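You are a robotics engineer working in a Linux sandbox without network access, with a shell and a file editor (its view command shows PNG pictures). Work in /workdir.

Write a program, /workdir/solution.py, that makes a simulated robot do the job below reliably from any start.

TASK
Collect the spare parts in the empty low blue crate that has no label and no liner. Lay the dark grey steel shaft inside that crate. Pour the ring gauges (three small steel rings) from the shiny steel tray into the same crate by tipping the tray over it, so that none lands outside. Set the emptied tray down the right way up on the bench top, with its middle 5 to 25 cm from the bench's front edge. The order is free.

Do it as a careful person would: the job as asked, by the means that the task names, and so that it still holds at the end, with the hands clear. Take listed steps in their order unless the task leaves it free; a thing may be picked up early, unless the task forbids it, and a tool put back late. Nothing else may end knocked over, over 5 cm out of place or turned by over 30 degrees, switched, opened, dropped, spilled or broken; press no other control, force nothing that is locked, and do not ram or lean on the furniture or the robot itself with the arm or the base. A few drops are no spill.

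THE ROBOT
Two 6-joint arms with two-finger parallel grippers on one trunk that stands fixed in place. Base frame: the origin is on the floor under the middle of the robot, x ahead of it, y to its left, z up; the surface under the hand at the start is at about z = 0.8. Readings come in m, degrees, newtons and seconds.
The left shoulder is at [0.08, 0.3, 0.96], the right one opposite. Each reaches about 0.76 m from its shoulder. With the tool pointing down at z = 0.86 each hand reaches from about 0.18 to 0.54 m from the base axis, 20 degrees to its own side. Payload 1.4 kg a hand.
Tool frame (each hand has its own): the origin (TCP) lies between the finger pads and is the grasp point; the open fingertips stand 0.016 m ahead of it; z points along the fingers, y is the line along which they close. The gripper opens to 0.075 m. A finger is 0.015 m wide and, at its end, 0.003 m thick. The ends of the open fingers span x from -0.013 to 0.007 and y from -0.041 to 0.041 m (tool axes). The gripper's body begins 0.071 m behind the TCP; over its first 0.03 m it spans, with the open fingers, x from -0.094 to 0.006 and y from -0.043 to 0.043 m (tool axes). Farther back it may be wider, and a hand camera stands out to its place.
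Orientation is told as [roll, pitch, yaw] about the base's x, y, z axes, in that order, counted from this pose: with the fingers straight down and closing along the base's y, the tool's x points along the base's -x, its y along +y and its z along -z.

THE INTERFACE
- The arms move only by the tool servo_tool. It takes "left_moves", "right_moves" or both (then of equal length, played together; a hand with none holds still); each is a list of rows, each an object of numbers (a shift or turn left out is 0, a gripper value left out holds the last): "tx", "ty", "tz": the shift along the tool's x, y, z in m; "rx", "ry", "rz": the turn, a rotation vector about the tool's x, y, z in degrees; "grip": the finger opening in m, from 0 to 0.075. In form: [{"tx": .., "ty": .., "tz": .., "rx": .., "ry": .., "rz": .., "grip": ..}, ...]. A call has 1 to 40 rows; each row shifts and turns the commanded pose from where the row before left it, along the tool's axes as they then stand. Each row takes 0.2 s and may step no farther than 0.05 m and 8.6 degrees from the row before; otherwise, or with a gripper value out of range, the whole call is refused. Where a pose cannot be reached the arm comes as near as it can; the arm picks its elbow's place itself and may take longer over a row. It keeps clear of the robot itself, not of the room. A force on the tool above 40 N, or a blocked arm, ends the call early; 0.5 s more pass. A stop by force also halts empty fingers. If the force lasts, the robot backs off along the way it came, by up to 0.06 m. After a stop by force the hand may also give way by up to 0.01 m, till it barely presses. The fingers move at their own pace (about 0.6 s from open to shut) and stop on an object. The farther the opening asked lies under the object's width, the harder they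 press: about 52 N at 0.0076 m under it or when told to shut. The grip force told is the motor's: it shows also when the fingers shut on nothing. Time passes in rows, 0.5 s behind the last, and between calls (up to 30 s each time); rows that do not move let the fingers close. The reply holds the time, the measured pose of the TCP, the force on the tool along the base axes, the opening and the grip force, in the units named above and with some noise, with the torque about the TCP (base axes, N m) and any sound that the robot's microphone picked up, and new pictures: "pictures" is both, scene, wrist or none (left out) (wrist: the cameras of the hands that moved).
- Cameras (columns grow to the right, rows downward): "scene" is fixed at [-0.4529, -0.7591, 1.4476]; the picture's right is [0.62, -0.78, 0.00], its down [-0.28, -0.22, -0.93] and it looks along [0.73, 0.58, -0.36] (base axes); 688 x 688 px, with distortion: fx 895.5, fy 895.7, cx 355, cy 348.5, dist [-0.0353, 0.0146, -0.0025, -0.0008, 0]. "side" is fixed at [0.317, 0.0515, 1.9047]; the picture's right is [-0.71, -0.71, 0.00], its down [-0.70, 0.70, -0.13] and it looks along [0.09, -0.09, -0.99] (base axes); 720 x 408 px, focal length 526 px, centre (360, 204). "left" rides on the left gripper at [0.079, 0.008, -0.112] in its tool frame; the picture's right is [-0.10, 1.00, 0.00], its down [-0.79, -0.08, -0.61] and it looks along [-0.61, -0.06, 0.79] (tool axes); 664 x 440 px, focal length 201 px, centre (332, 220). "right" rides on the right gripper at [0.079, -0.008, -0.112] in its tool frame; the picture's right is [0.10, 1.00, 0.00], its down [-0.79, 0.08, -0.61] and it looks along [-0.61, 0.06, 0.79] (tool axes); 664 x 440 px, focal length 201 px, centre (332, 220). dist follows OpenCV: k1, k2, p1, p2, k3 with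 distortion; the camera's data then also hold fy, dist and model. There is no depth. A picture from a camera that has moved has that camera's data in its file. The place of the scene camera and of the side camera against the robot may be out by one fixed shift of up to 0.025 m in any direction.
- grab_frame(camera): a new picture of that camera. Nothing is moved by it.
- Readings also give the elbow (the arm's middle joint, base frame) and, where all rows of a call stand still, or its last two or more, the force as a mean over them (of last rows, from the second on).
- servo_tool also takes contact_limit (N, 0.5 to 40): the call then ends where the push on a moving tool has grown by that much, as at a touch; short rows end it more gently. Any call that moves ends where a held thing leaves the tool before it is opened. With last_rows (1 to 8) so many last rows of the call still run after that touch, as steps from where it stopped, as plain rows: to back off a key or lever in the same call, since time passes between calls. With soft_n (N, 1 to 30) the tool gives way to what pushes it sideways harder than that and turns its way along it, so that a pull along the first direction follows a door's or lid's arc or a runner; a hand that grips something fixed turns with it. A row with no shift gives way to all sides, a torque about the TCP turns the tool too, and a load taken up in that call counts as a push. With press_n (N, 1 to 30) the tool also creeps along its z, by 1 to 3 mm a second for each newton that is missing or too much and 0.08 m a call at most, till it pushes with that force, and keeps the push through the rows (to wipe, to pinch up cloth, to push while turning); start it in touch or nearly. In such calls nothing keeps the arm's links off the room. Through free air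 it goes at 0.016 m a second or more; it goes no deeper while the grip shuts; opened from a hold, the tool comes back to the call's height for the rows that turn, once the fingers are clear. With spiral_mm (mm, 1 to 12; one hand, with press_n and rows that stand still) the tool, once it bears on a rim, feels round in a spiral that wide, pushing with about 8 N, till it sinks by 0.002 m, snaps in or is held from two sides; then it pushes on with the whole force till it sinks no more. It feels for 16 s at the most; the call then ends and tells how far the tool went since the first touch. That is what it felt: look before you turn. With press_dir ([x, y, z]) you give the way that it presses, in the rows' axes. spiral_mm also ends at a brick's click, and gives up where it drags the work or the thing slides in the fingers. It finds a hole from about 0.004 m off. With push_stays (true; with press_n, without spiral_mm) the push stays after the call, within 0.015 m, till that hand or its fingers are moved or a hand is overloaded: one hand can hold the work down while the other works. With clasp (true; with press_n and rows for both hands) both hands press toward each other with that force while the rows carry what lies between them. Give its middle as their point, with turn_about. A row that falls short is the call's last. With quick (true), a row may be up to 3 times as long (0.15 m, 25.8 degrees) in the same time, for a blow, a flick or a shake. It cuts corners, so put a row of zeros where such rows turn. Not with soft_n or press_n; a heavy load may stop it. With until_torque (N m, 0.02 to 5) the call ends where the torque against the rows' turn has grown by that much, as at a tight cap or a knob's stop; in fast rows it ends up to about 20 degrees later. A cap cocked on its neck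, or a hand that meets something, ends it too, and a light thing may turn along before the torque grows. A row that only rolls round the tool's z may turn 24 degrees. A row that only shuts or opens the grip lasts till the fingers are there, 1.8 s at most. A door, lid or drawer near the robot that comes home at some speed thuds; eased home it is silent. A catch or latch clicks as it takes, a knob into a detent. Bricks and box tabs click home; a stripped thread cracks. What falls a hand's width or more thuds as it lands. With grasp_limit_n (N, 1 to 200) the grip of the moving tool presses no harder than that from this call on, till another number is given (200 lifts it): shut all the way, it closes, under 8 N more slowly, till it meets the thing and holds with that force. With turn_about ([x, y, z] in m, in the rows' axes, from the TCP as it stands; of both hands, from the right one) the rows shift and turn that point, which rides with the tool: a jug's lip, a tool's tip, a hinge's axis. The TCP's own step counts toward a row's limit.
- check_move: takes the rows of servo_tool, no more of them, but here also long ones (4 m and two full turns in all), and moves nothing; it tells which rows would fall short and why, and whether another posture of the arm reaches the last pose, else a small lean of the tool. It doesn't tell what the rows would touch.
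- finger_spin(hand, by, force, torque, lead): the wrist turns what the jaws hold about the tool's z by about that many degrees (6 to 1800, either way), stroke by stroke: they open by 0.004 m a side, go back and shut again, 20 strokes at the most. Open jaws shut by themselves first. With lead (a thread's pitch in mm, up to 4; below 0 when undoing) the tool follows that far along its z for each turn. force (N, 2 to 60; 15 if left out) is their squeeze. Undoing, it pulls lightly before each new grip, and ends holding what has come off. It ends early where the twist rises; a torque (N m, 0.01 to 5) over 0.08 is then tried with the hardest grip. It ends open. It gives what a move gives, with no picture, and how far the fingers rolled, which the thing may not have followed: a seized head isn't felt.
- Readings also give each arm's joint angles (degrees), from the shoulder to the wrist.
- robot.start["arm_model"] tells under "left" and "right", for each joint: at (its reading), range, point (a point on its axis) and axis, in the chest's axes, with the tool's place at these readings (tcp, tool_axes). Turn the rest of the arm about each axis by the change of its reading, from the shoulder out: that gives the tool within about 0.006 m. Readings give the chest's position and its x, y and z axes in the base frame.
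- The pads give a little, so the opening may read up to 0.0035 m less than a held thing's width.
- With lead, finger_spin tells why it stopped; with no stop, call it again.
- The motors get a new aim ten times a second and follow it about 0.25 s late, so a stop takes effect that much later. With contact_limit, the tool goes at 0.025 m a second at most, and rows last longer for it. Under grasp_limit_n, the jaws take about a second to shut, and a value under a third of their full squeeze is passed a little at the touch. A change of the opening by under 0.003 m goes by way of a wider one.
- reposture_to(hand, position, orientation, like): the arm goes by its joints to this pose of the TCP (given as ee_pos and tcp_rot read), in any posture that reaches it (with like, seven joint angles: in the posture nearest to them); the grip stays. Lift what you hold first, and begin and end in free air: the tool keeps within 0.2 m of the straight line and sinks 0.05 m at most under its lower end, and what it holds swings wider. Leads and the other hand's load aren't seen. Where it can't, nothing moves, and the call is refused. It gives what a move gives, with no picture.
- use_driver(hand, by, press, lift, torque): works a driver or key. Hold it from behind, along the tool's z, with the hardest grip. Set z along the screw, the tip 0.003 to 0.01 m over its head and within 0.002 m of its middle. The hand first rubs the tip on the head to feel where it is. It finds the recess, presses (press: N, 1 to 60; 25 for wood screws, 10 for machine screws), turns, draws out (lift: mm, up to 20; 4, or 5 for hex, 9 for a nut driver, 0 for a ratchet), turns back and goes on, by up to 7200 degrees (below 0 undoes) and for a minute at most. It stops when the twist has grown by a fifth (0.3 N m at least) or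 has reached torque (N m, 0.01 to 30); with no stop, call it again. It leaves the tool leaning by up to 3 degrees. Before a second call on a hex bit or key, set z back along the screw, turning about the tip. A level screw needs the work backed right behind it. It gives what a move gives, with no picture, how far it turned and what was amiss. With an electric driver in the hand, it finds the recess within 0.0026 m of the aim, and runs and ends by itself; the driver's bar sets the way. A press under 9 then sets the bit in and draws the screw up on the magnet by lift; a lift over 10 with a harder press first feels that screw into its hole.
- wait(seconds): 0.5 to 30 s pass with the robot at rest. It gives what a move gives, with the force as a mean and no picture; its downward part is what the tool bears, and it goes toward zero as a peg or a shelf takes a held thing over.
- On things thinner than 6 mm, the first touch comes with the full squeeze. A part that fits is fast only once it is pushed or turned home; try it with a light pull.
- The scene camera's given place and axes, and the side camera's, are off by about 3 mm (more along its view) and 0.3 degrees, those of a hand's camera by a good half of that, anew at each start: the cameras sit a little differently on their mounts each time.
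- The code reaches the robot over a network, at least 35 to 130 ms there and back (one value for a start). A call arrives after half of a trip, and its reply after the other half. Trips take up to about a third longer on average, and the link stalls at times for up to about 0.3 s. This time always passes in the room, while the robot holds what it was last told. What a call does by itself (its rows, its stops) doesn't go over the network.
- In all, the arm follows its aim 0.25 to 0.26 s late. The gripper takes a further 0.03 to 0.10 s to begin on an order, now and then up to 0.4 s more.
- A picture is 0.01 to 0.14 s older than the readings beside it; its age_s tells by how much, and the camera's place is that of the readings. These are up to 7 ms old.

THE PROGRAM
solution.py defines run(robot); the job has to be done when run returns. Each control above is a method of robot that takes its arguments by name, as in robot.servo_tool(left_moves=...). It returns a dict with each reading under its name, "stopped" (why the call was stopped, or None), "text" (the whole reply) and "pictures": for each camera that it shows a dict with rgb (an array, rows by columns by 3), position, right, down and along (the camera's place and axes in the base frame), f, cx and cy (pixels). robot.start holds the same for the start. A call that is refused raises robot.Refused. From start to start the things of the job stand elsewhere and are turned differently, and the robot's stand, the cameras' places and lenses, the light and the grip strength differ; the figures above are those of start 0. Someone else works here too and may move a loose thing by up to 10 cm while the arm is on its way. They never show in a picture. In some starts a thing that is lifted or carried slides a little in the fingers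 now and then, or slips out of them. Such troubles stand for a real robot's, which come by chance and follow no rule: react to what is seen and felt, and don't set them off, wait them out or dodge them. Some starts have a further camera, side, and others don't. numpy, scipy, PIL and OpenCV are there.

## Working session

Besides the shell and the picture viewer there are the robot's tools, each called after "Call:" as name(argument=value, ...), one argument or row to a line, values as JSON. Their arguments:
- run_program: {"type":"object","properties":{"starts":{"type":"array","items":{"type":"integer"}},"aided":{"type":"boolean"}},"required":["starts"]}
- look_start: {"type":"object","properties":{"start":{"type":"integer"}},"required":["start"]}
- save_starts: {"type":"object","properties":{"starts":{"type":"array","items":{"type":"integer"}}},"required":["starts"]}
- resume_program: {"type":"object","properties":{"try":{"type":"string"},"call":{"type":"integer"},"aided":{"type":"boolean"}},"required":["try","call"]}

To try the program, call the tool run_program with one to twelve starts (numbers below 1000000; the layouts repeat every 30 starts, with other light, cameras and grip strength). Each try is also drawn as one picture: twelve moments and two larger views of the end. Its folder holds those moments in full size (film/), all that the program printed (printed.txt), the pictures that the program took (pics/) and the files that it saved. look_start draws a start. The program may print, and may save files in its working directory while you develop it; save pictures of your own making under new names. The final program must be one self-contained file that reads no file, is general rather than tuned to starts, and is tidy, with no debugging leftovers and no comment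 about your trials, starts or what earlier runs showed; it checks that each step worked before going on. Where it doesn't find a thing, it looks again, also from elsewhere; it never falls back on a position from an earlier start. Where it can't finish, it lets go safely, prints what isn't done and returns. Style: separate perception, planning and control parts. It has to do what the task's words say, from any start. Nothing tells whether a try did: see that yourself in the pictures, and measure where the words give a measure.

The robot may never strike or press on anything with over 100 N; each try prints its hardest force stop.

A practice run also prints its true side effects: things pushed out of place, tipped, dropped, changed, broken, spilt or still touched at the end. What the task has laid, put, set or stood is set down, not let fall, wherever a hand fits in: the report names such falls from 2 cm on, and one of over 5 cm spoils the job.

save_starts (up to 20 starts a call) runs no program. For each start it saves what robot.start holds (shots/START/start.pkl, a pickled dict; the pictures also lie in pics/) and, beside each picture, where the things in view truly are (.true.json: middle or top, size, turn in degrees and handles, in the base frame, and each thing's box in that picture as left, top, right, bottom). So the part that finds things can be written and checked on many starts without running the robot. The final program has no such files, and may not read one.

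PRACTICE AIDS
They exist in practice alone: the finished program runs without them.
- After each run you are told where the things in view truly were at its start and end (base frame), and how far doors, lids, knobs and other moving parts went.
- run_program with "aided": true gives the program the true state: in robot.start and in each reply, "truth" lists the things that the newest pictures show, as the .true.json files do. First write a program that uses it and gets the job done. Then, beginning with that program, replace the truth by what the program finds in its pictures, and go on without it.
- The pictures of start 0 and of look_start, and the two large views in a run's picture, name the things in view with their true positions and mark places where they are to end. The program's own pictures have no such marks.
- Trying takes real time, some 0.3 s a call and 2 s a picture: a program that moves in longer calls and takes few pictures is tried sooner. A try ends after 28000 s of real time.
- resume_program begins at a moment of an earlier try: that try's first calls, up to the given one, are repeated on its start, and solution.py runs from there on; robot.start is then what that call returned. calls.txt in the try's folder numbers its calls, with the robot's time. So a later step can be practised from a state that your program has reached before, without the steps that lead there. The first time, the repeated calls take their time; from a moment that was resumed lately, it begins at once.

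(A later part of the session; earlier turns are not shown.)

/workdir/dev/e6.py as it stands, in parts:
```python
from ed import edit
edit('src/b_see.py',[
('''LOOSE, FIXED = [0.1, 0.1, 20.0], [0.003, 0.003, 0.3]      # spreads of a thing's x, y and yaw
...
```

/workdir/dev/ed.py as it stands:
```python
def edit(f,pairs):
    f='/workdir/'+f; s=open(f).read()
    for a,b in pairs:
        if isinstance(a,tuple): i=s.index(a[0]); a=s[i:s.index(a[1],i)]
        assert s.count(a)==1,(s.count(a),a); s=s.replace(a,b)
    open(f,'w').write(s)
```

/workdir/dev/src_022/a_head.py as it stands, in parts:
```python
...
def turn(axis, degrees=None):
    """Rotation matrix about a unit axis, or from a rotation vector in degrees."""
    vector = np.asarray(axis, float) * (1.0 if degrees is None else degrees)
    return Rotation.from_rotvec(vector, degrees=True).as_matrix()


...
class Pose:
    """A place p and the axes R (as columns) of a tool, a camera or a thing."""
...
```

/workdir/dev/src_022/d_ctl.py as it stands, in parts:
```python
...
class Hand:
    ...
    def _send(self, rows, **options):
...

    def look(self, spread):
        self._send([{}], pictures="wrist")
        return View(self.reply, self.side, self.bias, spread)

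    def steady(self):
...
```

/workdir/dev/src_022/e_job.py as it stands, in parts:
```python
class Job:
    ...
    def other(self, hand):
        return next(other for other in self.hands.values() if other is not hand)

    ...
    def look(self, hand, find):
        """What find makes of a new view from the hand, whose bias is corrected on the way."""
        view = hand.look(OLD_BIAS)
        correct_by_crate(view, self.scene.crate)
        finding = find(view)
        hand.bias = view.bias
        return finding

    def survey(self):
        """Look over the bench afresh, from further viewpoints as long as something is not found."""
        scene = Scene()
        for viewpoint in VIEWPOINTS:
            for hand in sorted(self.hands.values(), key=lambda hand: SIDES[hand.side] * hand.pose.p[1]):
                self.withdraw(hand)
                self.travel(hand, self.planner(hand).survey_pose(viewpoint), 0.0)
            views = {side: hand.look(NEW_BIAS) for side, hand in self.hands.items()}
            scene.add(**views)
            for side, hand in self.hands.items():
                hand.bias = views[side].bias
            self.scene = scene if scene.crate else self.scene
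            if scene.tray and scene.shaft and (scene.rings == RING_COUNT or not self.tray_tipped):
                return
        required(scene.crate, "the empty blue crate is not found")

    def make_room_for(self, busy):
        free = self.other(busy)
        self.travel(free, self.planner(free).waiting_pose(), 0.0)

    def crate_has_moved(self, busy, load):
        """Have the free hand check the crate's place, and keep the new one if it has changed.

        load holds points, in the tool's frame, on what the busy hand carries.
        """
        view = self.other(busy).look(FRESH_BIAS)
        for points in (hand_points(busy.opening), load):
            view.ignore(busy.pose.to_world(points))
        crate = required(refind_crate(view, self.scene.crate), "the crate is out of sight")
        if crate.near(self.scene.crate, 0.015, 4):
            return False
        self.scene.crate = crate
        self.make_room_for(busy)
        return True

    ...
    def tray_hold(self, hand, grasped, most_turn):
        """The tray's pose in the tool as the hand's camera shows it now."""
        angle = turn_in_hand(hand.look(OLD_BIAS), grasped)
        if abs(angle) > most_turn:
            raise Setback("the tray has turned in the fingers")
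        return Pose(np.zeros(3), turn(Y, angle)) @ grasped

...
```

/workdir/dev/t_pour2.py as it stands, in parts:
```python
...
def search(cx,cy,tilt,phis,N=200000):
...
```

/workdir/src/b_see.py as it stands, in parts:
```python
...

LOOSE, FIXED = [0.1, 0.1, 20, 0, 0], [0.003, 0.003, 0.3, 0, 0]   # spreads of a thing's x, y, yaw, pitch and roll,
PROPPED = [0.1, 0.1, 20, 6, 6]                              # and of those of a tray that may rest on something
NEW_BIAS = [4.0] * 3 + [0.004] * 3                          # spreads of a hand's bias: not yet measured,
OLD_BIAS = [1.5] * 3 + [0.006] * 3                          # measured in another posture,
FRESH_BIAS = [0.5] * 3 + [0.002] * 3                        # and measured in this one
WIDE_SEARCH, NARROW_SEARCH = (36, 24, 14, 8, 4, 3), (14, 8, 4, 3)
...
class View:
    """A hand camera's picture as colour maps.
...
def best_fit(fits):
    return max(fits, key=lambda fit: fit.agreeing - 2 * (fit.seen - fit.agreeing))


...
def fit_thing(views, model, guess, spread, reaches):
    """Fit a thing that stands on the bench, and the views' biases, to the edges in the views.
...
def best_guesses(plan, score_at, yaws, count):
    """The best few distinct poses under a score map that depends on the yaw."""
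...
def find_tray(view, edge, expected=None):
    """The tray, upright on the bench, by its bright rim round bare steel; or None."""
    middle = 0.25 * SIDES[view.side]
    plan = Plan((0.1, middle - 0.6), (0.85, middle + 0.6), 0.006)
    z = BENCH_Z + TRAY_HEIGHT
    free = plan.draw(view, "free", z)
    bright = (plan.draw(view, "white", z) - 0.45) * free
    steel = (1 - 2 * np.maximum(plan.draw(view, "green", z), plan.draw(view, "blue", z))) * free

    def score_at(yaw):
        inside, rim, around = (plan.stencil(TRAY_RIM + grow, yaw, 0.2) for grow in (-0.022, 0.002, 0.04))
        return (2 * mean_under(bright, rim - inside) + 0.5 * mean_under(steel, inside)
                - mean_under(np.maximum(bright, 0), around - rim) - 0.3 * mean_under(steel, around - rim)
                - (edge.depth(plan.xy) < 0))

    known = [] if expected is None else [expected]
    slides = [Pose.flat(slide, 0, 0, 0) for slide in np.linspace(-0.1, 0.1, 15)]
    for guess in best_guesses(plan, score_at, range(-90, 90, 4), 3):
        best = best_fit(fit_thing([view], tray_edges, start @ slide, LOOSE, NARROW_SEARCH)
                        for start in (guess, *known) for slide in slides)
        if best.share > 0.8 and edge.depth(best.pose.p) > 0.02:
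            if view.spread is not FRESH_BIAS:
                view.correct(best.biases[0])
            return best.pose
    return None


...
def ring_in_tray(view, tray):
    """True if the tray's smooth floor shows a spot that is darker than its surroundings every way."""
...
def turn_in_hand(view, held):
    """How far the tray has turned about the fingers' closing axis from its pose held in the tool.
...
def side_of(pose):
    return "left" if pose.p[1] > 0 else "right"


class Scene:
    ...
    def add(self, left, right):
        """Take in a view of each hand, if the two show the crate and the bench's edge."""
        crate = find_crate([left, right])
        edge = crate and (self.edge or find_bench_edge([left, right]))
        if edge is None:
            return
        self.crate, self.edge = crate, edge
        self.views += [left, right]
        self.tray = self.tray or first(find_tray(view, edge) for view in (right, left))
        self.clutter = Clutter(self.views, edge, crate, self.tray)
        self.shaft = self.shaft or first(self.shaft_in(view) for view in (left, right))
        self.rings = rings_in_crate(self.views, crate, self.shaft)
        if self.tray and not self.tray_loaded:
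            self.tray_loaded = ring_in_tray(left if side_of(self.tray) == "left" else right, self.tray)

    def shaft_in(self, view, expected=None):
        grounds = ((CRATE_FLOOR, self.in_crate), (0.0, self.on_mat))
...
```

```bash
cd /workdir/dev; cat > e7.py <<'EOF'
from ed import edit
edit('src/b_see.py',[
('''LOOSE, FIXED = [0.1, 0.1, 20, 0, 0], [0.003, 0.003, 0.3, 0, 0]   # spreads of a thing's x, y, yaw, pitch and roll,
PROPPED = [0.1, 0.1, 20, 6, 6]                              # and of those of a tray that may rest on something
''','''FIXED = [0.003, 0.003, 0.3, 0, 0]                           # spreads of x, y, yaw, pitch and roll: of a known thing,
LOOSE = [0.1, 0.1, 20, 0, 0]                                # of one that is sought,
PROPPED = [0.1, 0.1, 20, 6, 6]                              # and of a tray that may rest on something low
'''),
('''    """The tray, upright on the bench, by its bright rim round bare steel; or None."""
''','''    """The tray, the right way up on the bench, by its bright rim round bare steel; or None.

    It is taken to stand level, or as expected, unless a slant fits its rim much better.
    """
'''),
('''    for guess in best_guesses(plan, score_at, range(-90, 90, 4), 3):
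        best = best_fit(fit_thing([view], tray_edges, start @ slide, LOOSE, NARROW_SEARCH)
                        for start in (guess, *known) for slide in slides)
''','''    slants = [Pose(slide * X, turn([roll, pitch, 0])) for slide in (-0.03, 0, 0.03)
              for roll, pitch in ((0, 5), (0, -5), (12, 0), (-12, 0))]
    for guess in best_guesses(plan, score_at, range(-90, 90, 4), 3):
        best = best_fit(fit_thing([view], tray_edges, start @ slide, LOOSE, NARROW_SEARCH)
                        for start in (guess, *known) for slide in slides)
        if best.share < 0.9 and not known:
            propped = best_fit(fit_thing([view], tray_edges, best.pose @ slant, PROPPED, NARROW_SEARCH)
                               for slant in slants)
            best = propped if propped.share > best.share + 0.1 else best
'''),
('''        """Take in a view of each hand, if the two show the crate and the bench's edge."""
''','''        """Take in a view of each hand; False if the two do not show the crate and the bench's edge."""
'''),
('''        if edge is None:
            return
        self.crate, self.edge = crate, edge
''','''        if edge is None:
            return False
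        self.crate, self.edge = crate, edge
'''),
('''            self.tray_loaded = ring_in_tray(left if side_of(self.tray) == "left" else right, self.tray)
''','''            self.tray_loaded = ring_in_tray(left if side_of(self.tray) == "left" else right, self.tray)
        return True
'''),
])
edit('src/e_job.py',[
('''        view = hand.look(OLD_BIAS)
        correct_by_crate''','''        view = hand.look(hand.bias, OLD_BIAS)
        correct_by_crate'''),
('''            views = {side: hand.look(NEW_BIAS) for side, hand in self.hands.items()}
            scene.add(**views)
            for side, hand in self.hands.items():
                hand.bias = views[side].bias
            self.scene = scene if scene.crate else self.scene
''','''            views = {side: hand.look(np.zeros(6), NEW_BIAS) for side, hand in self.hands.items()}
            if scene.add(**views):
                self.scene = scene
                for side, hand in self.hands.items():
                    hand.bias = views[side].bias
'''),
('''        view = self.other(busy).look(FRESH_BIAS)
''','''        free = self.other(busy)
        view = free.look(free.bias, FRESH_BIAS)
'''),
('''turn_in_hand(hand.look(OLD_BIAS), grasped)''','''turn_in_hand(hand.look(hand.bias, OLD_BIAS), grasped)'''),
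])
edit('src/d_ctl.py',[
('''    def look(self, spread):
        self._send([{}], pictures="wrist")
        return View(self.reply, self.side, self.bias, spread)
''','''    def look(self, bias, spread):
        """A new view, for which the hand's bias is taken to be this one, give or take the spread."""
        self._send([{}], pictures="wrist")
        return View(self.reply, self.side, bias, spread)
'''),
])
EOF
python3 e7.py; cd ..; sed -n 1,400p runs/023_start170/trace.txt | cut -c1-220 | head -150
```

```text
# >> survey
t=1.2 r p=[ 0.4   -0.3    0.934] z=[ 0.    0.01 -1.  ] lag=[-1  0 -6] F=[-0.9, 0.4, -2.3] op=0.0748 q=[0, 25, 84, 70, 90, 0]  
t=3.0 r p=[ 0.319 -0.207  1.05 ] z=[ 0.27  0.01 -0.96] lag=[ 0  3 -5] F=[3.6, 0.4, 0.5] op=0.0 q=[20, -2, 90, 77, 95, 19]  
t=4.2 l p=[0.398 0.303 0.935] z=[-0.01  0.01 -1.  ] lag=[ 0  0 -5] F=[4.6, 1.4, -2.0] op=0.0749 q=[0, 25, 84, 71, 90, 0]  
t=6.2 l p=[0.319 0.21  1.052] z=[ 0.28 -0.01 -0.96] lag=[ 1  0 -2] F=[5.3, -1.1, 3.7] op=0.0002 q=[19, -3, 90, 77, 95, 18]  
t=7.0 l p=[0.319 0.21  1.052] z=[ 0.29 -0.01 -0.96] lag=[ 0  0 -2] F=[2.7, 0.5, 2.3] op=0.0002 q=[19, -3, 90, 77, 95, 18]  
t=7.8 r p=[ 0.319 -0.207  1.05 ] z=[ 0.28  0.01 -0.96] lag=[ 0  3 -5] F=[2.2, 0.3, -0.1] op=0.0 q=[20, -2, 90, 77, 95, 19]  
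# scene crate [ 0.521 -0.05   0.8  ]/-0.5 tray [ 0.513 -0.368  0.8  ]/-0.2 shaft [0.447 0.253 0.805]/-18.2 rings 0 True bias [array([1.3, 4.7, 0.1]), array([ 1. ,  5.4, -0.4])]
# >> lay_shaft
t=16.6 r p=[ 0.32  -0.322  1.053] z=[ 0.28 -0.01 -0.96] lag=[ 2  0 -2] F=[4.4, 0.0, 4.7] op=0.0 q=[-5, -10, 98, 71, 88, -4]  
# >> take_shaft
# shaft_grasp [0.445 0.254 0.816]/161.8
t=19.1 l p=[0.443 0.253 0.89 ] z=[ 0.01  0.01 -1.  ] lag=[-2 -1  2] F=[-8.7, 1.6, -1.6] op=0.0361 q=[9, 32, 83, 60, 92, -9]  
t=19.8 l p=[0.444 0.253 0.891] z=[ 0.01  0.01 -1.  ] lag=[-1  0  2] F=[-4.6, 0.5, -0.4] op=0.0361 q=[9, 32, 83, 60, 92, -9]  
# crate confirmed [1.3 4.3 0.2] [ 2.  2. -3.]
# shaft [0.44  0.255 0.805]/-18.3
t=24.8 l p=[0.441 0.256 0.844] z=[ 0.02  0.   -1.  ] lag=[ 2 -1  5] F=[4.0, -1.6, 1.9] op=0.0361 q=[9, 35, 90, 50, 92, -9]  
t=25.6 l p=[0.438 0.255 0.84 ] z=[ 0. -0. -1.] lag=[ 2 -1  4] F=[0.9, 0.1, -0.1] op=0.0361 q=[9, 36, 90, 50, 91, -10]  
t=27.0 l p=[0.439 0.257 0.819] z=[-0. -0. -1.] lag=[4 0 7] F=[1.9, -0.5, 4.5] op=0.0361 q=[8, 38, 92, 46, 91, -10]  
t=27.9 l p=[0.439 0.256 0.818] z=[-0. -0. -1.] lag=[ 4 -1 13] F=[1.7, -1.3, 6.5] op=0.0361 q=[8, 38, 92, 46, 91, -10]  
t=29.3 l p=[0.44  0.258 0.819] z=[ 0.  0. -1.] lag=[ 5  1 13] F=[0.3, -0.2, 6.9] op=0.0088 q=[8, 38, 92, 46, 91, -10]  
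t=30.4 l p=[0.43  0.258 0.826] z=[-0.05  0.01 -1.  ] lag=[ -5   1 -11] F=[0.4, -1.0, -4.7] op=0.0088 q=[8, 38, 91, 50, 91, -10]  
# miss loaded 16
t=32.0 l p=[0.444 0.256 0.913] z=[-0. -0. -1.] lag=[ -3   2 -10] F=[-5.3, 1.2, -5.1] op=0.0088 q=[8, 33, 78, 65, 91, -10]  
# shaft_place [ 0.46  -0.032  0.83 ]/-100.5
t=34.0 l p=[0.441 0.221 0.919] z=[ 0.01 -0.01 -1.  ] lag=[ 0  2 -6] F=[6.0, 0.2, -0.8] op=0.0088 q=[11, 33, 76, 66, 91, 8]  
t=35.2 l p=[0.432 0.186 0.923] z=[-0.01 -0.01 -1.  ] lag=[-1  2 -9] F=[-5.5, 3.2, -4.3] op=0.0088 q=[15, 33, 75, 68, 91, 25]  
t=36.4 l p=[0.428 0.15  0.926] z=[-0. -0. -1.] lag=[ -1   1 -12] F=[-0.2, 0.8, -3.0] op=0.0088 q=[19, 33, 75, 68, 91, 43]  
t=37.6 l p=[0.422 0.117 0.933] z=[ 0.  0. -1.] lag=[-1  1 -9] F=[2.2, 0.7, -1.8] op=0.0088 q=[22, 32, 75, 69, 91, 60]  
t=38.8 l p=[0.418 0.084 0.926] z=[ 0.01  0.   -1.  ] lag=[ 0  2 -4] F=[-0.5, 1.2, -2.1] op=0.0088 q=[26, 31, 77, 67, 92, 78]  
t=40.0 l p=[0.412 0.049 0.924] z=[ 0. -0. -1.] lag=[ 0  4 -4] F=[4.4, -2.8, 0.3] op=0.0088 q=[30, 32, 78, 66, 91, 96]  
t=41.2 l p=[0.404 0.011 0.927] z=[ 0. -0. -1.] lag=[-2  3 -2] F=[-0.6, 1.0, -2.1] op=0.0088 q=[36, 32, 76, 67, 91, 115]  
t=42.0 r p=[ 0.32  -0.322  1.053] z=[ 0.28 -0.01 -0.96] lag=[ 1  0 -2] F=[2.2, -0.2, 2.2] op=0.0 q=[-5, -11, 98, 71, 88, -4]  
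# crate [ 0.52  -0.051  0.8  ]/-0.3
t=45.4 l p=[ 0.463 -0.031  0.854] z=[ 0.01 -0.01 -1.  ] lag=[2 3 3] F=[-8.6, 6.9, -2.0] op=0.0088 q=[36, 54, 56, 65, 91, 115]  
t=46.1 l p=[ 0.463 -0.032  0.854] z=[ 0.01 -0.01 -1.  ] lag=[5 3 6] F=[-3.7, 3.6, -0.4] op=0.0088 q=[36, 54, 56, 66, 91, 116]  
t=46.9 l p=[ 0.462 -0.033  0.85 ] z=[ 0.   -0.01 -1.  ] lag=[6 2 7] F=[-7.3, 7.4, -1.3] op=0.0088 q=[36, 54, 56, 65, 91, 116]  
t=48.3 l p=[ 0.461 -0.034  0.838] z=[ 0.01 -0.01 -1.  ] lag=[ 8 -1 19] F=[6.2, -1.8, 7.8] op=0.0088 q=[36, 54, 60, 61, 91, 116]  
t=49.3 l p=[ 0.461 -0.035  0.838] z=[ 0.02 -0.02 -1.  ] lag=[ 8 -1 25] F=[6.9, -2.2, 9.6] op=0.0088 q=[36, 54, 60, 61, 91, 116]  
t=51.1 l p=[ 0.462 -0.034  0.84 ] z=[ 0.02 -0.02 -1.  ] lag=[ 8  0 27] F=[-3.2, 2.6, -0.2] op=0.0304 q=[36, 54, 60, 61, 91, 116]  
t=53.3 l p=[0.406 0.007 0.916] z=[-0.01  0.02 -1.  ] lag=[ 4 -4 -3] F=[7.3, -5.1, 1.3] op=0.0304 q=[36, 35, 74, 68, 92, 116]  
# >> survey
t=54.8 l p=[0.346 0.053 0.942] z=[-0.02  0.02 -1.  ] lag=[-1 -3  0] F=[3.7, -3.6, 2.2] op=0.0304 q=[36, 17, 94, 66, 92, 115]  
t=58.8 l p=[0.32  0.211 1.047] z=[ 0.27  0.   -0.96] lag=[-1 -2 -3] F=[2.6, -1.9, 1.4] op=0.0 q=[20, -6, 95, 72, 97, 19]  
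t=60.3 r p=[ 0.317 -0.211  1.054] z=[ 0.28  0.01 -0.96] lag=[-2  0  2] F=[-2.3, -2.5, -3.5] op=0.0 q=[19, -8, 95, 72, 94, 18]  
t=61.1 l p=[0.32  0.211 1.047] z=[ 0.27  0.01 -0.96] lag=[-1 -2 -2] F=[0.1, -1.3, -0.8] op=0.0 q=[20, -6, 95, 72, 97, 19]  
t=61.9 r p=[ 0.317 -0.21   1.054] z=[ 0.28  0.01 -0.96] lag=[-2  0  2] F=[-1.5, -0.8, -1.8] op=0.0 q=[19, -8, 95, 72, 94, 18]  
# scene crate [ 0.519 -0.049  0.8  ]/-0.5 tray [ 0.511 -0.369  0.8  ]/0.1 shaft [ 0.458 -0.001  0.819]/79.7 rings 0 True bias [array([1.4, 5.2, 0.6]), array([ 0.7,  5.8, -0.3])]
t=68.2 l p=[0.32  0.22  1.054] z=[ 0.29  0.   -0.96] lag=[-1 -3  1] F=[1.9, -1.0, 3.1] op=0.0 q=[19, -8, 95, 71, 97, 18]  
# >> take_tray
# tray_grasp ([ 0.511 -0.369  0.8  ]/0.1,[ 0.481 -0.432  0.824]/-179.9)
t=71.5 r p=[ 0.442 -0.434  0.885] z=[-0.2  -0.01 -0.98] lag=[1 0 4] F=[-8.6, 1.9, -1.5] op=0.0398 q=[-16, 48, 60, 77, 93, -16]  
t=72.3 r p=[ 0.442 -0.434  0.885] z=[-0.2  -0.01 -0.98] lag=[1 0 4] F=[-4.0, 0.7, 0.9] op=0.0398 q=[-16, 48, 60, 77, 93, -16]  
# crate confirmed [ 0.8  5.2 -1.9] [ 3.  0. -1.]
# tray [ 0.511 -0.373  0.8  ]/-1.1
t=76.5 r p=[ 0.505 -0.445  0.841] z=[-0.1  -0.03 -0.99] lag=[27 -9  1] F=[-9.4, 1.7, -2.5] op=0.0398 q=[-16, 66, 36, 78, 92, -14]  
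# miss empty 27
t=78.0 r p=[ 0.482 -0.437  0.823] z=[-0.2   0.   -0.98] lag=[29 -9 -4] F=[9.5, -2.6, -1.3] op=0.0399 q=[-16, 66, 40, 80, 92, -13]  
t=79.0 r p=[ 0.482 -0.436  0.823] z=[-0.2   0.   -0.98] lag=[29 -9 -4] F=[2.4, -1.1, -0.4] op=0.04 q=[-16, 66, 40, 80, 92, -13]  
t=80.4 r p=[ 0.481 -0.437  0.823] z=[-0.2   0.   -0.98] lag=[ 28 -10  -5] F=[-5.5, 1.3, -0.3] op=0.0022 q=[-16, 66, 40, 80, 92, -14]  
t=82.1 r p=[ 0.494 -0.44   0.823] z=[-0.15 -0.01 -0.99] lag=[ 11  -4 -25] F=[-13.4, 3.0, 2.8] op=0.0022 q=[-16, 67, 38, 78, 92, -14] stopped in row 5 (right hand): the force on the tool passed its limit at 40 N (the read
# SETBACK in take_tray a move of the right hand ended badly (stopped in row 5 (right hand): the force on the tool passed its limit at 40 N (the readings are from after the stop); the commanded pose is now the measured on
# >> recover
t=83.2 l p=[0.32  0.22  1.053] z=[ 0.29  0.   -0.96] lag=[-1 -2  0] F=[-0.8, -0.9, -0.4] op=0.0 q=[19, -8, 96, 71, 97, 18]  stops so far: 1, the hardest at 40 N
# reposture
t=84.0 l p=[0.32  0.22  1.053] z=[ 0.29  0.   -0.96] lag=[0 0 0] F=[-0.1, -0.2, 1.2] op=0.0 q=[19, -8, 96, 71, 97, 18]  stops so far: 1, the hardest at 40 N
# >> recover
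t=85.1 r p=[ 0.494 -0.44   0.823] z=[-0.15 -0.01 -0.99] lag=[ 11  -4 -25] F=[-11.0, 2.8, 1.1] op=0.0022 q=[-16, 67, 38, 78, 92, -14]  stops so far: 1, the hardest at 40 N
# reposture
t=85.9 r p=[ 0.493 -0.44   0.824] z=[-0.16 -0.   -0.99] lag=[28 -8 -3] F=[-4.2, -0.5, -0.6] op=0.0022 q=[-16, 67, 38, 79, 92, -14]  stops so far: 1, the hardest at 40 N
t=87.2 r p=[ 0.492 -0.44   0.823] z=[-0.15 -0.01 -0.99] lag=[10 -3  4] F=[0.5, -0.4, 0.7] op=0.0022 q=[-16, 66, 40, 77, 92, -14]  stops so far: 1, the hardest at 40 N
t=88.2 r p=[ 0.492 -0.44   0.822] z=[-0.15 -0.01 -0.99] lag=[11 -3 10] F=[11.4, -3.8, 6.9] op=0.0022 q=[-16, 66, 40, 77, 92, -14]  stops so far: 1, the hardest at 40 N
t=90.4 r p=[ 0.492 -0.441  0.824] z=[-0.15 -0.01 -0.99] lag=[11 -4 11] F=[0.9, -0.5, -0.2] op=0.0357 q=[-16, 65, 41, 77, 92, -14]  right hand out of reach, approached as far as the arm can: row 1 (row 1: the arm can't ta
t=91.5 r p=[ 0.492 -0.441  0.824] z=[-0.15 -0.01 -0.99] lag=[11 -4 11] F=[1.1, -0.7, -0.8] op=0.0357 q=[-16, 65, 41, 77, 92, -14]  stops so far: 1, the hardest at 40 N
# reposture
t=92.3 r p=[ 0.492 -0.442  0.824] z=[-0.15 -0.01 -0.99] lag=[0 0 0] F=[-0.6, 1.2, -0.2] op=0.0357 q=[-16, 65, 41, 77, 92, -14]  stops so far: 1, the hardest at 40 N
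# >> survey
t=93.1 l p=[0.318 0.211 1.05 ] z=[ 0.28  0.   -0.96] lag=[-2  1  0] F=[-1.3, 1.8, -1.1] op=0.0 q=[20, -7, 96, 71, 97, 20]  stops so far: 1, the hardest at 40 N
t=95.2 r p=[ 0.443 -0.426  0.934] z=[-0.13 -0.01 -0.99] lag=[ 8 -3 -6] F=[4.2, -1.1, -0.4] op=0.0357 q=[-16, 44, 54, 83, 92, -14]  stops so far: 1, the hardest at 40 N
t=98.0 r p=[ 0.311 -0.212  1.05 ] z=[ 0.25 -0.   -0.97] lag=[0 1 0] F=[4.7, 0.6, 3.5] op=0.0 q=[19, -7, 95, 73, 94, 20]  stops so far: 1, the hardest at 40 N
t=98.8 l p=[0.319 0.211 1.05 ] z=[ 0.28  0.   -0.96] lag=[-1  1  0] F=[-0.7, 1.2, -1.4] op=0.0 q=[20, -7, 96, 71, 97, 20]  stops so far: 1, the hardest at 40 N
t=99.6 r p=[ 0.31  -0.212  1.05 ] z=[ 0.25 -0.   -0.97] lag=[0 1 0] F=[2.8, 1.0, 3.0] op=0.0 q=[19, -7, 95, 73, 94, 20]  stops so far: 1, the hardest at 40 N
# scene crate [ 0.517 -0.049  0.8  ]/-0.7 tray [ 0.519 -0.369  0.8  ]/-1.1 shaft [ 0.455 -0.002  0.819]/79.4 rings 0 True bias [array([1.3, 5.2, 0.6]), array([ 0.8,  5.7, -0.1])]
t=106.1 l p=[0.32  0.218 1.051] z=[ 0.28  0.   -0.96] lag=[-1 -1  1] F=[-2.1, -1.4, -0.4] op=0.0 q=[19, -7, 96, 71, 97, 19]  stops so far: 1, the hardest at 40 N
# >> take_tray
# tray_grasp ([ 0.519 -0.369  0.8  ]/-1.1,[ 0.487 -0.432  0.824]/178.9)
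t=109.5 r p=[ 0.45  -0.431  0.888] z=[-0.13 -0.02 -0.99] lag=[3 1 4] F=[-10.4, 2.4, -1.6] op=0.0399 q=[-16, 46, 62, 73, 92, -15]  stops so far: 1, the hardest at 40 N
t=110.3 r p=[ 0.45  -0.431  0.888] z=[-0.13 -0.01 -0.99] lag=[2 1 4] F=[-7.2, 1.2, -1.0] op=0.0399 q=[-16, 46, 62, 73, 92, -15]  stops so far: 1, the hardest at 40 N
# crate confirmed [ 0.8  5.3 -1.4] [ 5.  1. -0.]
# tray [ 0.52  -0.374  0.8  ]/-1.0
t=114.4 r p=[ 0.485 -0.437  0.842] z=[-0.14  0.01 -0.99] lag=[-1  1  2] F=[-14.1, 4.5, -1.0] op=0.0399 q=[-16, 62, 42, 78, 91, -15]  stops so far: 1, the hardest at 40 N
t=115.6 r p=[ 0.49  -0.436  0.825] z=[-0.15  0.01 -0.99] lag=[0 1 4] F=[2.5, -2.1, 0.8] op=0.0399 q=[-16, 65, 41, 77, 91, -13]  stops so far: 1, the hardest at 40 N
t=117.2 r p=[ 0.49  -0.439  0.824] z=[-0.15  0.   -0.99] lag=[ 0 -1  2] F=[3.6, -1.5, 1.4] op=0.0027 q=[-16, 65, 41, 77, 91, -14]  stops so far: 1, the hardest at 40 N
t=119.0 r p=[ 0.491 -0.442  0.839] z=[-0.14 -0.02 -0.99] lag=[  2  -4 -13] F=[-31.3, 7.4, -7.7] op=0.0027 q=[-16, 64, 39, 79, 92, -14]  stops so far: 1, the hardest at 40 N
# miss loaded 18
t=120.4 r p=[ 0.484 -0.436  0.87 ] z=[-0.1   0.   -0.99] lag=[  0  -3 -20] F=[9.3, -1.7, -5.0] op=0.0027 q=[-16, 57, 45, 78, 91, -13]  stops so far: 1, the hardest at 40 N
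t=122.0 r p=[ 0.48  -0.436  0.919] z=[ 0.02 -0.   -1.  ] lag=[ -1  -3 -20] F=[4.3, -0.1, -4.7] op=0.0027 q=[-17, 46, 53, 75, 89, -14]  stops so far: 1, the hardest at 40 N
t=123.5 r p=[ 0.473 -0.436  0.955] z=[ 0.14  0.   -0.99] lag=[ -3  -4 -22] F=[0.0, -0.6, -5.2] op=0.0027 q=[-18, 36, 61, 70, 86, -15]  stops so far: 1, the hardest at 40 N
# >> tip_tray
t=124.3 r p=[ 0.473 -0.437  0.955] z=[ 0.14  0.   -0.99] lag=[ -3  -4 -22] F=[5.2, -0.8, -4.2] op=0.0027 q=[-18, 36, 61, 70, 86, -15]  stops so far: 1, the hardest at 40 N
# turn_in_hand 0.0
t=126.5 r p=[ 0.482 -0.386  0.974] z=[ 0.2   0.01 -0.98] lag=[ -4  -5 -20] F=[8.1, -1.8, -2.0] op=0.0027 q=[-12, 32, 65, 67, 86, -13]  stops so far: 1, the hardest at 40 N
t=127.7 r p=[ 0.496 -0.334  0.979] z=[ 0.26  0.01 -0.97] lag=[ -3  -7 -20] F=[7.5, -1.3, -2.3] op=0.0027 q=[-5, 29, 67, 63, 87, -10]  stops so far: 1, the hardest at 40 N
t=128.8 r p=[ 0.503 -0.282  0.983] z=[ 0.3   0.02 -0.95] lag=[ -7  -7 -22] F=[-0.4, 0.5, -7.3] op=0.0027 q=[2, 28, 69, 60, 88, -6]  stops so far: 1, the hardest at 40 N
t=130.1 r p=[ 0.518 -0.23   0.999] z=[ 0.38  0.06 -0.92] lag=[ -7  -8 -17] F=[1.6, 0.3, -4.0] op=0.0027 q=[9, 28, 66, 57, 89, -4]  stops so far: 1, the hardest at 40 N
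t=131.3 r p=[ 0.529 -0.181  0.997] z=[ 0.42  0.1  -0.9 ] lag=[ -8 -12 -19] F=[-6.3, -2.2, -8.8] op=0.0027 q=[14, 31, 64, 55, 90, -2]  stops so far: 1, the hardest at 40 N
t=132.6 r p=[ 0.54  -0.125  1.003] z=[ 0.46  0.16 -0.87] lag=[ -9 -11 -23] F=[5.3, 1.5, -1.8] op=0.0027 q=[20, 34, 58, 54, 90, -1]  stops so far: 1, the hardest at 40 N
t=133.8 r p=[ 0.553 -0.077  1.007] z=[ 0.5   0.21 -0.84] lag=[ -8 -13 -29] F=[-13.0, -5.9, -10.6] op=0.0027 q=[24, 39, 51, 52, 90, 0]  stops so far: 1, the hardest at 40 N
t=135.1 r p=[ 0.566 -0.023  1.005] z=[ 0.52  0.28 -0.81] lag=[ -5 -13 -33] F=[0.6, 0.7, -5.1] op=0.0027 q=[28, 48, 37, 54, 89, 1]  stops so far: 1, the hardest at 40 N
t=135.9 r p=[ 0.566 -0.023  1.005] z=[ 0.52  0.28 -0.81] lag=[ -6 -12 -33] F=[-6.0, -3.6, -9.2] op=0.0027 q=[28, 48, 37, 54, 89, 1]  stops so far: 1, the hardest at 40 N
# turn_in_hand 0.0
t=136.8 l p=[0.321 0.218 1.05 ] z=[ 0.28  0.   -0.96] lag=[-1 -1  0] F=[-0.9, -0.5, 1.0] op=0.0 q=[19, -7, 96, 71, 97, 19]  stops so far: 1, the hardest at 40 N
# crate [ 0.517 -0.047  0.8  ]/-0.4
t=139.2 r p=[0.611 0.003 1.007] z=[ 0.66  0.37 -0.66] lag=[ -8 -12 -53] F=[-8.6, -4.8, -9.7] op=0.0027 q=[28, 47, 45, 33, 89, 1]  stops so far: 1, the hardest at 40 N
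# miss loaded 16
t=141.1 r p=[0.637 0.013 0.984] z=[ 0.73  0.39 -0.56] lag=[ -14  -19 -102] F=[0.9, 1.3, -2.4] op=0.0027 q=[28, 48, 54, 17, 89, -1] stopped in row 4 (right hand): the arm was blocked; the commanded pose is now the measure
# SETBACK in tip_tray a move of the right hand ended badly (stopped in row 4 (right hand): the arm was blocked; the commanded pose is now the measured one)
# >> recover
t=142.2 l p=[0.321 0.218 1.051] z=[ 0.28  0.   -0.96] lag=[-1 -1  0] F=[0.7, -0.9, -0.4] op=0.0 q=[19, -7, 96, 71, 97, 19]  stops so far: 2, the hardest at 40 N
# reposture
t=143.0 l p=[0.321 0.218 1.051] z=[ 0.28  0.   -0.96] lag=[0 0 0] F=[0.1, -0.1, 0.1] op=0.0 q=[19, -7, 96, 71, 97, 19]  stops so far: 2, the hardest at 40 N
# >> recover
t=144.1 r p=[0.637 0.012 0.984] z=[ 0.73  0.39 -0.56] lag=[ -14  -19 -102] F=[1.4, 0.3, -2.0] op=0.0027 q=[28, 48, 54, 17, 89, -1]  stops so far: 2, the hardest at 40 N
# reposture
t=144.9 r p=[0.635 0.014 0.983] z=[ 0.73  0.4  -0.56] lag=[ -8 -10 -57] F=[13.7, 7.2, -1.1] op=0.0027 q=[28, 48, 54, 17, 89, -1]  stops so far: 2, the hardest at 40 N
t=146.1 r p=[0.617 0.006 1.014] z=[ 0.69  0.38 -0.62] lag=[ -6 -10 -62] F=[0.0, 0.8, -8.1] op=0.0027 q=[28, 46, 48, 29, 89, 1]  stops so far: 2, the hardest at 40 N
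t=147.7 r p=[ 0.567 -0.022  1.026] z=[ 0.56  0.3  -0.77] lag=[ -8 -11 -36] F=[8.8, 4.7, -0.2] op=0.0028 q=[28, 45, 40, 51, 89, 2]  stops so far: 2, the hardest at 40 N
# miss loaded 18
t=148.9 r p=[ 0.558 -0.071  1.009] z=[ 0.5   0.23 -0.83] lag=[ -7  -7 -36] F=[12.2, 5.4, 0.6] op=0.0027 q=[24, 41, 47, 53, 89, 1]  stops so far: 2, the hardest at 40 N
t=150.0 r p=[ 0.545 -0.128  1.005] z=[ 0.47  0.16 -0.87] lag=[ -6  -8 -33] F=[15.0, 5.3, 1.1] op=0.0027 q=[19, 35, 57, 53, 90, 0]  stops so far: 2, the hardest at 40 N
t=151.2 r p=[ 0.534 -0.175  0.999] z=[ 0.44  0.1  -0.89] lag=[ -5  -4 -30] F=[13.0, 3.8, -0.7] op=0.0027 q=[15, 31, 64, 53, 90, -2]  stops so far: 2, the hardest at 40 N
t=152.4 r p=[ 0.521 -0.232  0.996] z=[ 0.4   0.05 -0.92] lag=[ -4  -6 -24] F=[10.3, 2.1, -0.7] op=0.0027 q=[8, 28, 67, 56, 90, -4]  stops so far: 2, the hardest at 40 N
t=153.7 r p=[ 0.51  -0.282  0.989] z=[ 0.34  0.03 -0.94] lag=[ -3  -6 -19] F=[5.4, 0.4, -3.1] op=0.0027 q=[2, 28, 68, 59, 88, -6]  stops so far: 2, the hardest at 40 N
t=154.9 r p=[ 0.495 -0.333  0.983] z=[ 0.28  0.   -0.96] lag=[ -5  -5 -13] F=[-8.5, 1.7, -9.6] op=0.0027 q=[-4, 28, 69, 62, 88, -9]  stops so far: 2, the hardest at 40 N
t=156.1 r p=[ 0.488 -0.386  0.973] z=[ 0.21 -0.   -0.98] lag=[ -3  -6 -11] F=[-0.1, 1.2, -5.4] op=0.0027 q=[-11, 32, 64, 67, 87, -12]  stops so far: 2, the hardest at 40 N
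t=157.2 r p=[ 0.476 -0.437  0.958] z=[ 0.17 -0.   -0.99] lag=[ -5  -6 -10] F=[-6.8, 3.0, -6.3] op=0.0027 q=[-18, 35, 62, 68, 86, -15]  stops so far: 2, the hardest at 40 N
t=158.4 r p=[ 0.488 -0.439  0.919] z=[ 0.05  0.01 -1.  ] lag=[  0  -8 -10] F=[-11.2, 3.1, -7.2] op=0.0027 q=[-17, 47, 52, 73, 88, -15]  stops so far: 2, the hardest at 40 N
t=159.6 r p=[ 0.49  -0.436  0.876] z=[-0.06 -0.   -1.  ] lag=[  3  -6 -11] F=[-14.8, 4.9, -5.8] op=0.0027 q=[-16, 55, 47, 76, 90, -14]  stops so far: 2, the hardest at 40 N
t=160.6 r p=[ 0.5   -0.438  0.852] z=[-0.09 -0.01 -1.  ] lag=[ 14  -8 -14] F=[-5.2, 0.8, -7.0] op=0.0027 q=[-16, 63, 38, 79, 91, -13]  stops so far: 2, the hardest at 40 N
t=162.6 r p=[ 0.493 -0.44   0.828] z=[-0.14 -0.   -0.99] lag=[ 2 -1  7] F=[4.8, -1.9, 4.7] op=0.0027 q=[-16, 65, 40, 77, 92, -14]  stops so far: 2, the hardest at 40 N
t=163.6 r p=[ 0.492 -0.44   0.827] z=[-0.14 -0.   -0.99] lag=[ 2 -1 13] F=[4.2, -1.0, 5.8] op=0.0027 q=[-16, 65, 41, 76, 92, -14]  stops so far: 2, the hardest at 40 N
t=165.0 r p=[ 0.491 -0.442  0.822] z=[-0.14 -0.01 -0.99] lag=[ 1 -3  8] F=[4.8, -1.3, 3.4] op=0.0356 q=[-16, 65, 42, 75, 92, -14]  stops so far: 2, the hardest at 40 N
# >> survey
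t=165.8 l p=[0.319 0.211 1.05 ] z=[ 0.28 -0.   -0.96] lag=[-1  1  0] F=[0.3, 0.0, 0.2] op=0.0 q=[21, -7, 96, 71, 97, 20]  stops so far: 2, the hardest at 40 N
t=167.8 r p=[ 0.436 -0.424  0.936] z=[-0.14 -0.01 -0.99] lag=[ 2 -1 -4] F=[4.6, -1.3, 0.9] op=0.0356 q=[-16, 43, 56, 83, 92, -14]  stops so far: 2, the hardest at 40 N
t=170.6 r p=[ 0.318 -0.209  1.05 ] z=[ 0.27  0.   -0.96] lag=[ 1  1 -2] F=[3.3, 0.4, 3.3] op=0.0001 q=[19, -6, 94, 72, 94, 19]  stops so far: 2, the hardest at 40 N
t=171.4 l p=[0.319 0.21  1.05 ] z=[ 0.28 -0.   -0.96] lag=[-1  0  0] F=[-1.0, 0.3, -1.8] op=0.0 q=[21, -7, 96, 71, 97, 20]  stops so far: 2, the hardest at 40 N
t=172.2 r p=[ 0.318 -0.209  1.05 ] z=[ 0.27  0.   -0.96] lag=[ 1  1 -2] F=[3.1, 1.1, 2.1] op=0.0001 q=[19, -6, 94, 72, 94, 19]  stops so far: 2, the hardest at 40 N
# scene crate [ 0.515 -0.049  0.8  ]/-0.9 tray [ 0.511 -0.37   0.8  ]/-1.7 shaft [ 0.454 -0.002  0.819]/79.2 rings 0 True bias [array([1.4, 5.2, 0.8]), array([0.8, 5.7, 0. ])]
t=178.2 l p=[0.321 0.22  1.051] z=[ 0.28  0.   -0.96] lag=[ 0 -1  1] F=[0.9, -1.9, 1.9] op=0.0 q=[19, -7, 96, 71, 97, 18]  stops so far: 2, the hardest at 40 N
```

```bash
cd /workdir/dev; cat > s43.py <<'EOF'
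import glob,re
for f in sorted(glob.glob('../runs/01[5-9]*/trace.txt')+glob.glob('../runs/023*/trace.txt')):
    L=open(f).read().split('\n')
    for i,l in enumerate(L):
        if l.startswith('# >> tip_tray'):
            j=next((k for k in range(i,len(L)) if L[k].startswith('# crate')),None)
            if j is None: continue
            prev=[x for x in L[i:j] if re.match(r't=\S+ r',x)][-1:]
            nxt=[x for x in L[j:j+12] if re.match(r't=\S+ r',x)][:4]
            s=''
            for x in prev+nxt:
                m=re.search(r'p=\[(.*?)\] z=\[(.*?)\] lag=\[(.*?)\].*q=\[(.*?)\]',x)
                q=[int(a) for a in m.group(4).split(',')]
                s+=f" | z {float(m.group(1).split()[2]):.3f} lag {int(m.group(3).split()[2]):4d} e{q[2]:3d} w{q[3]:3d} dip{q[1]+q[2]+q[3]-14:4d}"
            print(f[8:21],s)
EOF
python3 s43.py
```

```text
015_start120/  | z 1.005 lag  -26 e 45 w 58 dip 131 | z 1.016 lag  -39 e 45 w 42 dip 118 | z 1.008 lag  -64 e 58 w 20 dip 107 | z 1.054 lag  -27 e 45 w 37 dip 110 | z 1.006 lag  -23 e 46 w 56 dip 130
015_start123/  | z 1.007 lag  -24 e 44 w 59 dip 131 | z 1.014 lag  -38 e 44 w 43 dip 118 | z 1.009 lag  -61 e 59 w 19 dip 106 | z 1.052 lag  -27 e 45 w 38 dip 111 | z 1.011 lag  -18 e 44 w 58 dip 130
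015_start126/  | z 0.997 lag  -22 e 43 w 62 dip 135 | z 1.003 lag  -36 e 41 w 47 dip 122 | z 0.996 lag  -57 e 57 w 23 dip 109 | z 1.036 lag  -26 e 41 w 43 dip 115 | z 0.991 lag  -26 e 45 w 60 dip 135
015_start132/  | z 0.998 lag  -23 e 38 w 65 dip 136 | z 1.003 lag  -35 e 42 w 47 dip 122 | z 0.996 lag  -57 e 67 w 20 dip 110 | z 1.040 lag  -22 e 42 w 44 dip 116 | z 1.001 lag  -14 e 39 w 63 dip 134
015_start133/  | z 1.006 lag  -24 e 45 w 60 dip 133 | z 1.007 lag  -45 e 61 w 38 dip 121 | z 1.020 lag  -54 e 92 w 10 dip 106 | z 1.052 lag  -23 e 65 w 31 dip 112 | z 1.010 lag  -16 e 43 w 59 dip 131
015_start134/  | z 1.008 lag  -25 e 42 w 62 dip 133 | z 1.016 lag  -37 e 41 w 47 dip 120 | z 1.009 lag  -61 e 60 w 20 dip 107 | z 1.051 lag  -27 e 42 w 42 dip 113 | z 1.005 lag  -24 e 43 w 60 dip 132
015_start135/  | z 1.005 lag  -29 e 44 w 56 dip 129 | z 1.016 lag  -41 e 39 w 41 dip 115 | z 1.008 lag  -65 e 61 w 15 dip 104 | z 1.055 lag  -28 e 42 w 36 dip 109 | z 1.003 lag  -27 e 43 w 54 dip 128
015_start138/  | z 0.996 lag  -24 e 44 w 61 dip 135 | z 1.006 lag  -32 e 40 w 46 dip 120 | z 0.991 lag  -59 e 73 w 16 dip 110 | z 1.036 lag  -30 e 41 w 41 dip 114 | z 0.997 lag  -25 e 43 w 60 dip 134
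016_start124/  | z 1.006 lag  -24 e 44 w 58 dip 131 | z 1.014 lag  -37 e 40 w 44 dip 118 | z 1.025 lag  -45 e 44 w 25 dip 104 | z 1.026 lag  -37 e 42 w 38 dip 113 | z 1.009 lag  -30 e 42 w 58 dip 130
016_start125/  | z 1.007 lag  -26 e 39 w 58 dip 129 | z 1.002 lag  -52 e 53 w 36 dip 117 | z 1.022 lag  -59 e 84 w  8 dip 104 | z 1.054 lag  -26 e 54 w 31 dip 109 | z 1.011 lag  -18 e 38 w 58 dip 128
016_start125/  | z 1.009 lag  -13 e 43 w 64 dip 135 | z 1.016 lag  -23 e 44 w 48 dip 122 | z 1.014 lag  -39 e 72 w 20 dip 109 | z 1.036 lag  -23 e 45 w 46 dip 119 | z 1.009 lag  -19 e 42 w 64 dip 135
016_start125/  | z 1.009 lag  -16 e 45 w 64 dip 136 | z 1.019 lag  -23 e 41 w 50 dip 122 | z 1.016 lag  -39 e 71 w 21 dip 110 | z 1.036 lag  -23 e 44 w 46 dip 118 | z 1.009 lag  -18 e 42 w 64 dip 134
016_start127/  | z 1.006 lag  -22 e 43 w 62 dip 134 | z 1.016 lag  -34 e 42 w 46 dip 120 | z 1.011 lag  -55 e 66 w 20 dip 109 | z 1.049 lag  -25 e 43 w 41 dip 113 | z 1.008 lag  -19 e 42 w 61 dip 132
016_start128/  | z 1.007 lag  -22 e 47 w 61 dip 134 | z 1.012 lag  -37 e 45 w 46 dip 121 | z 1.013 lag  -57 e 68 w 20 dip 109 | z 1.049 lag  -26 e 46 w 42 dip 115 | z 1.009 lag  -19 e 45 w 60 dip 132
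016_start129/  | z 1.006 lag  -25 e 39 w 63 dip 133 | z 1.008 lag  -44 e 71 w 34 dip 120 | z 1.022 lag  -52 e 97 w  9 dip 106 | z 1.046 lag  -27 e 73 w 29 dip 113 | z 1.011 lag  -18 e 40 w 62 dip 132
017_start150/  | z 1.008 lag  -26 e 42 w 55 dip 128 | z 1.015 lag  -39 e 44 w 38 dip 114 | z 1.016 lag  -55 e 41 w 23 dip 103 | z 1.014 lag  -59 e 42 w 34 dip 111 | z 1.024 lag  -33 e 42 w 54 dip 125
017_start153/  | z 1.005 lag  -24 e 40 w 64 dip 134 | z 1.018 lag  -35 e 38 w 48 dip 120 | z 1.007 lag  -60 e 56 w 23 dip 108 | z 1.053 lag  -25 e 38 w 44 dip 113 | z 1.007 lag  -20 e 40 w 62 dip 133
017_start155/  | z 1.003 lag  -30 e 39 w 56 dip 127 | z 1.019 lag  -38 e 42 w 39 dip 114 | z 1.008 lag  -60 e 69 w 10 dip 103 | z 1.051 lag  -29 e 46 w 32 dip 107 | z 1.012 lag  -18 e 39 w 55 dip 126
017_start159/  | z 1.007 lag  -24 e 43 w 62 dip 134 | z 1.010 lag  -41 e 48 w 43 dip 120 | z 1.018 lag  -54 e 82 w 14 dip 107 | z 1.048 lag  -26 e 50 w 38 dip 113 | z 1.012 lag  -16 e 41 w 61 dip 131
017_start163/  | z 1.009 lag  -20 e 41 w 64 dip 134 | z 1.018 lag  -29 e 43 w 47 dip 120 | z 1.008 lag  -53 e 78 w 17 dip 110 | z 1.050 lag  -23 e 43 w 42 dip 114 | z 1.011 lag  -16 e 41 w 62 dip 133
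017_start164/  | z 1.007 lag  -26 e 43 w 62 dip 134 | z 1.016 lag  -39 e 41 w 47 dip 120 | z 1.012 lag  -59 e 66 w 20 dip 108 | z 1.053 lag  -25 e 42 w 42 dip 113 | z 1.001 lag  -26 e 44 w 60 dip 133
017_start167/  | z 1.008 lag  -25 e 42 w 57 dip 129 | z 1.015 lag  -38 e 37 w 43 dip 116 | z 1.005 lag  -64 e 63 w 15 dip 105 | z 1.055 lag  -27 e 42 w 36 dip 108 | z 1.011 lag  -19 e 40 w 57 dip 128
017_start168/  | z 1.008 lag  -26 e 44 w 54 dip 128 | z 1.015 lag  -38 e 39 w 40 dip 114 | z 0.999 lag  -71 e 50 w 17 dip 103 | z 1.061 lag  -27 e 40 w 35 dip 107 | z 1.000 lag  -30 e 44 w 53 dip 128
018_start151/  | z 1.007 lag  -24 e 42 w 61 dip 132 | z 1.019 lag  -33 e 39 w 46 dip 118 | z 1.005 lag  -59 e 56 w 23 dip 109 | z 1.050 lag  -27 e 42 w 41 dip 112 | z 1.013 lag  -17 e 40 w 61 dip 131
018_start152/  | z 1.004 lag  -28 e 45 w 57 dip 131 | z 1.015 lag  -41 e 40 w 42 dip 116 | z 1.015 lag  -59 e 50 w 20 dip 104 | z 1.048 lag  -28 e 44 w 36 dip 110 | z 1.003 lag  -27 e 42 w 57 dip 130
018_start154/  | z 1.005 lag  -27 e 40 w 59 dip 131 | z 1.018 lag  -38 e 39 w 43 dip 116 | z 1.007 lag  -62 e 58 w 18 dip 106 | z 1.053 lag  -27 e 44 w 36 dip 109 | z 1.013 lag  -17 e 38 w 58 dip 128
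018_start156/  | z 0.996 lag  -21 e 41 w 67 dip 138 | z 1.004 lag  -33 e 45 w 50 dip 125 | z 1.012 lag  -40 e 49 w 31 dip 111 | z 1.008 lag  -37 e 46 w 45 dip 121 | z 1.008 lag  -19 e 40 w 66 dip 136
018_start157/  | z 1.006 lag  -26 e 40 w 60 dip 131 | z 1.007 lag  -28 e 39 w 60 dip 130 | z 1.007 lag  -28 e 39 w 60 dip 130 | z 1.019 lag  -37 e 43 w 42 dip 117 | z 1.007 lag  -62 e 59 w 18 dip 106
018_start158/  | z 1.006 lag  -23 e 44 w 62 dip 134 | z 0.999 lag  -31 e 44 w 64 dip 136 | z 0.999 lag  -30 e 44 w 64 dip 136 | z 1.025 lag  -34 e 44 w 50 dip 122 | z 1.008 lag  -58 e 59 w 28 dip 113
019_start160/  | z 1.008 lag  -24 e 43 w 65 dip 136 | z 1.017 lag  -36 e 41 w 49 dip 121 | z 1.009 lag  -58 e 68 w 21 dip 110 | z 1.053 lag  -24 e 42 w 44 dip 114 | z 1.011 lag  -15 e 41 w 64 dip 134
019_start161/  | z 1.006 lag  -27 e 43 w 57 dip 130 | z 1.018 lag  -37 e 41 w 40 dip 115 | z 1.015 lag  -54 e 42 w 24 dip 104 | z 1.029 lag  -43 e 38 w 38 dip 111 | z 1.013 lag  -31 e 41 w 55 dip 127
019_start162/  | z 1.007 lag  -21 e 43 w 65 dip 136 | z 1.013 lag  -37 e 42 w 49 dip 123 | z 1.012 lag  -56 e 65 w 24 dip 111 | z 1.050 lag  -24 e 45 w 44 dip 116 | z 1.009 lag  -18 e 42 w 63 dip 134
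019_start165/  | z 1.005 lag  -25 e 38 w 64 dip 133 | z 1.012 lag  -41 e 43 w 48 dip 122 | z 1.016 lag  -55 e 79 w 16 dip 109 | z 1.050 lag  -25 e 47 w 41 dip 114 | z 1.013 lag  -15 e 40 w 63 dip 133
023_start170/  | z 1.005 lag  -33 e 37 w 54 dip 125 | z 1.007 lag  -53 e 45 w 33 dip 111 | z 0.984 lag -102 e 54 w 17 dip 105 | z 0.984 lag -102 e 54 w 17 dip 105
023_start171/  | z 1.007 lag  -21 e 44 w 66 dip 137 | z 1.005 lag  -45 e 53 w 46 dip 124 | z 1.024 lag  -50 e 87 w 18 dip 110 | z 1.046 lag  -25 e 56 w 41 dip 117 | z 1.011 lag  -15 e 43 w 65 dip 135
023_start172/  | z 1.006 lag  -36 e 44 w 48 dip 123 | z 1.014 lag  -51 e 41 w 32 dip 109 | z 1.010 lag  -72 e 53 w 10 dip  98 | z 1.056 lag  -33 e 41 w 28 dip 103 | z 0.994 lag  -40 e 43 w 48 dip 124
023_start173/  | z 1.005 lag  -23 e 43 w 65 dip 136 | z 1.019 lag  -32 e 39 w 51 dip 122 | z 1.003 lag  -60 e 64 w 23 dip 111 | z 1.054 lag  -24 e 39 w 47 dip 116 | z 1.000 lag  -26 e 44 w 62 dip 135
023_start174/  | z 1.007 lag  -22 e 41 w 64 dip 134 | z 1.018 lag  -32 e 40 w 49 dip 121 | z 1.010 lag  -53 e 68 w 20 dip 109 | z 1.048 lag  -24 e 41 w 45 dip 116 | z 1.001 lag  -25 e 43 w 62 dip 134
023_start175/  | z 1.007 lag  -29 e 39 w 56 dip 127 | z 1.015 lag  -41 e 44 w 38 dip 114 | z 1.023 lag  -50 e 47 w 20 dip 102 | z 1.020 lag  -48 e 43 w 34 dip 111 | z 1.011 lag  -37 e 40 w 54 dip 126
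023_start176/  | z 1.008 lag  -24 e 39 w 62 dip 132 | z 1.017 lag  -34 e 44 w 44 dip 119 | z 1.008 lag  -58 e 73 w 16 dip 108 | z 1.052 lag  -25 e 46 w 39 dip 113 | z 1.012 lag  -15 e 37 w 62 dip 131
023_start177/  | z 1.006 lag  -24 e 43 w 61 dip 133 | z 1.019 lag  -34 e 40 w 47 dip 120 | z 1.009 lag  -57 e 66 w 19 dip 108 | z 1.050 lag  -25 e 42 w 41 dip 113 | z 1.012 lag  -16 e 40 w 62 dip 132
023_start178/  | z 0.996 lag  -23 e 42 w 65 dip 137 | z 1.007 lag  -31 e 40 w 49 dip 123 | z 0.996 lag  -53 e 67 w 22 dip 112 | z 1.034 lag  -25 e 41 w 45 dip 117 | z 0.995 lag  -22 e 40 w 64 dip 135
023_start179/  | z 1.007 lag  -23 e 40 w 65 dip 135 | z 1.021 lag  -30 e 40 w 48 dip 120 | z 1.006 lag  -53 e 81 w 16 dip 110 | z 1.051 lag  -23 e 42 w 44 dip 115 | z 1.005 lag  -21 e 41 w 62 dip 133
023_start29/t  | z 1.006 lag  -23 e 39 w 66 dip 136 | z 1.006 lag  -45 e 47 w 46 dip 123 | z 1.021 lag  -55 e 77 w 18 dip 109 | z 1.050 lag  -25 e 47 w 41 dip 114 | z 1.011 lag  -16 e 38 w 65 dip 134
```

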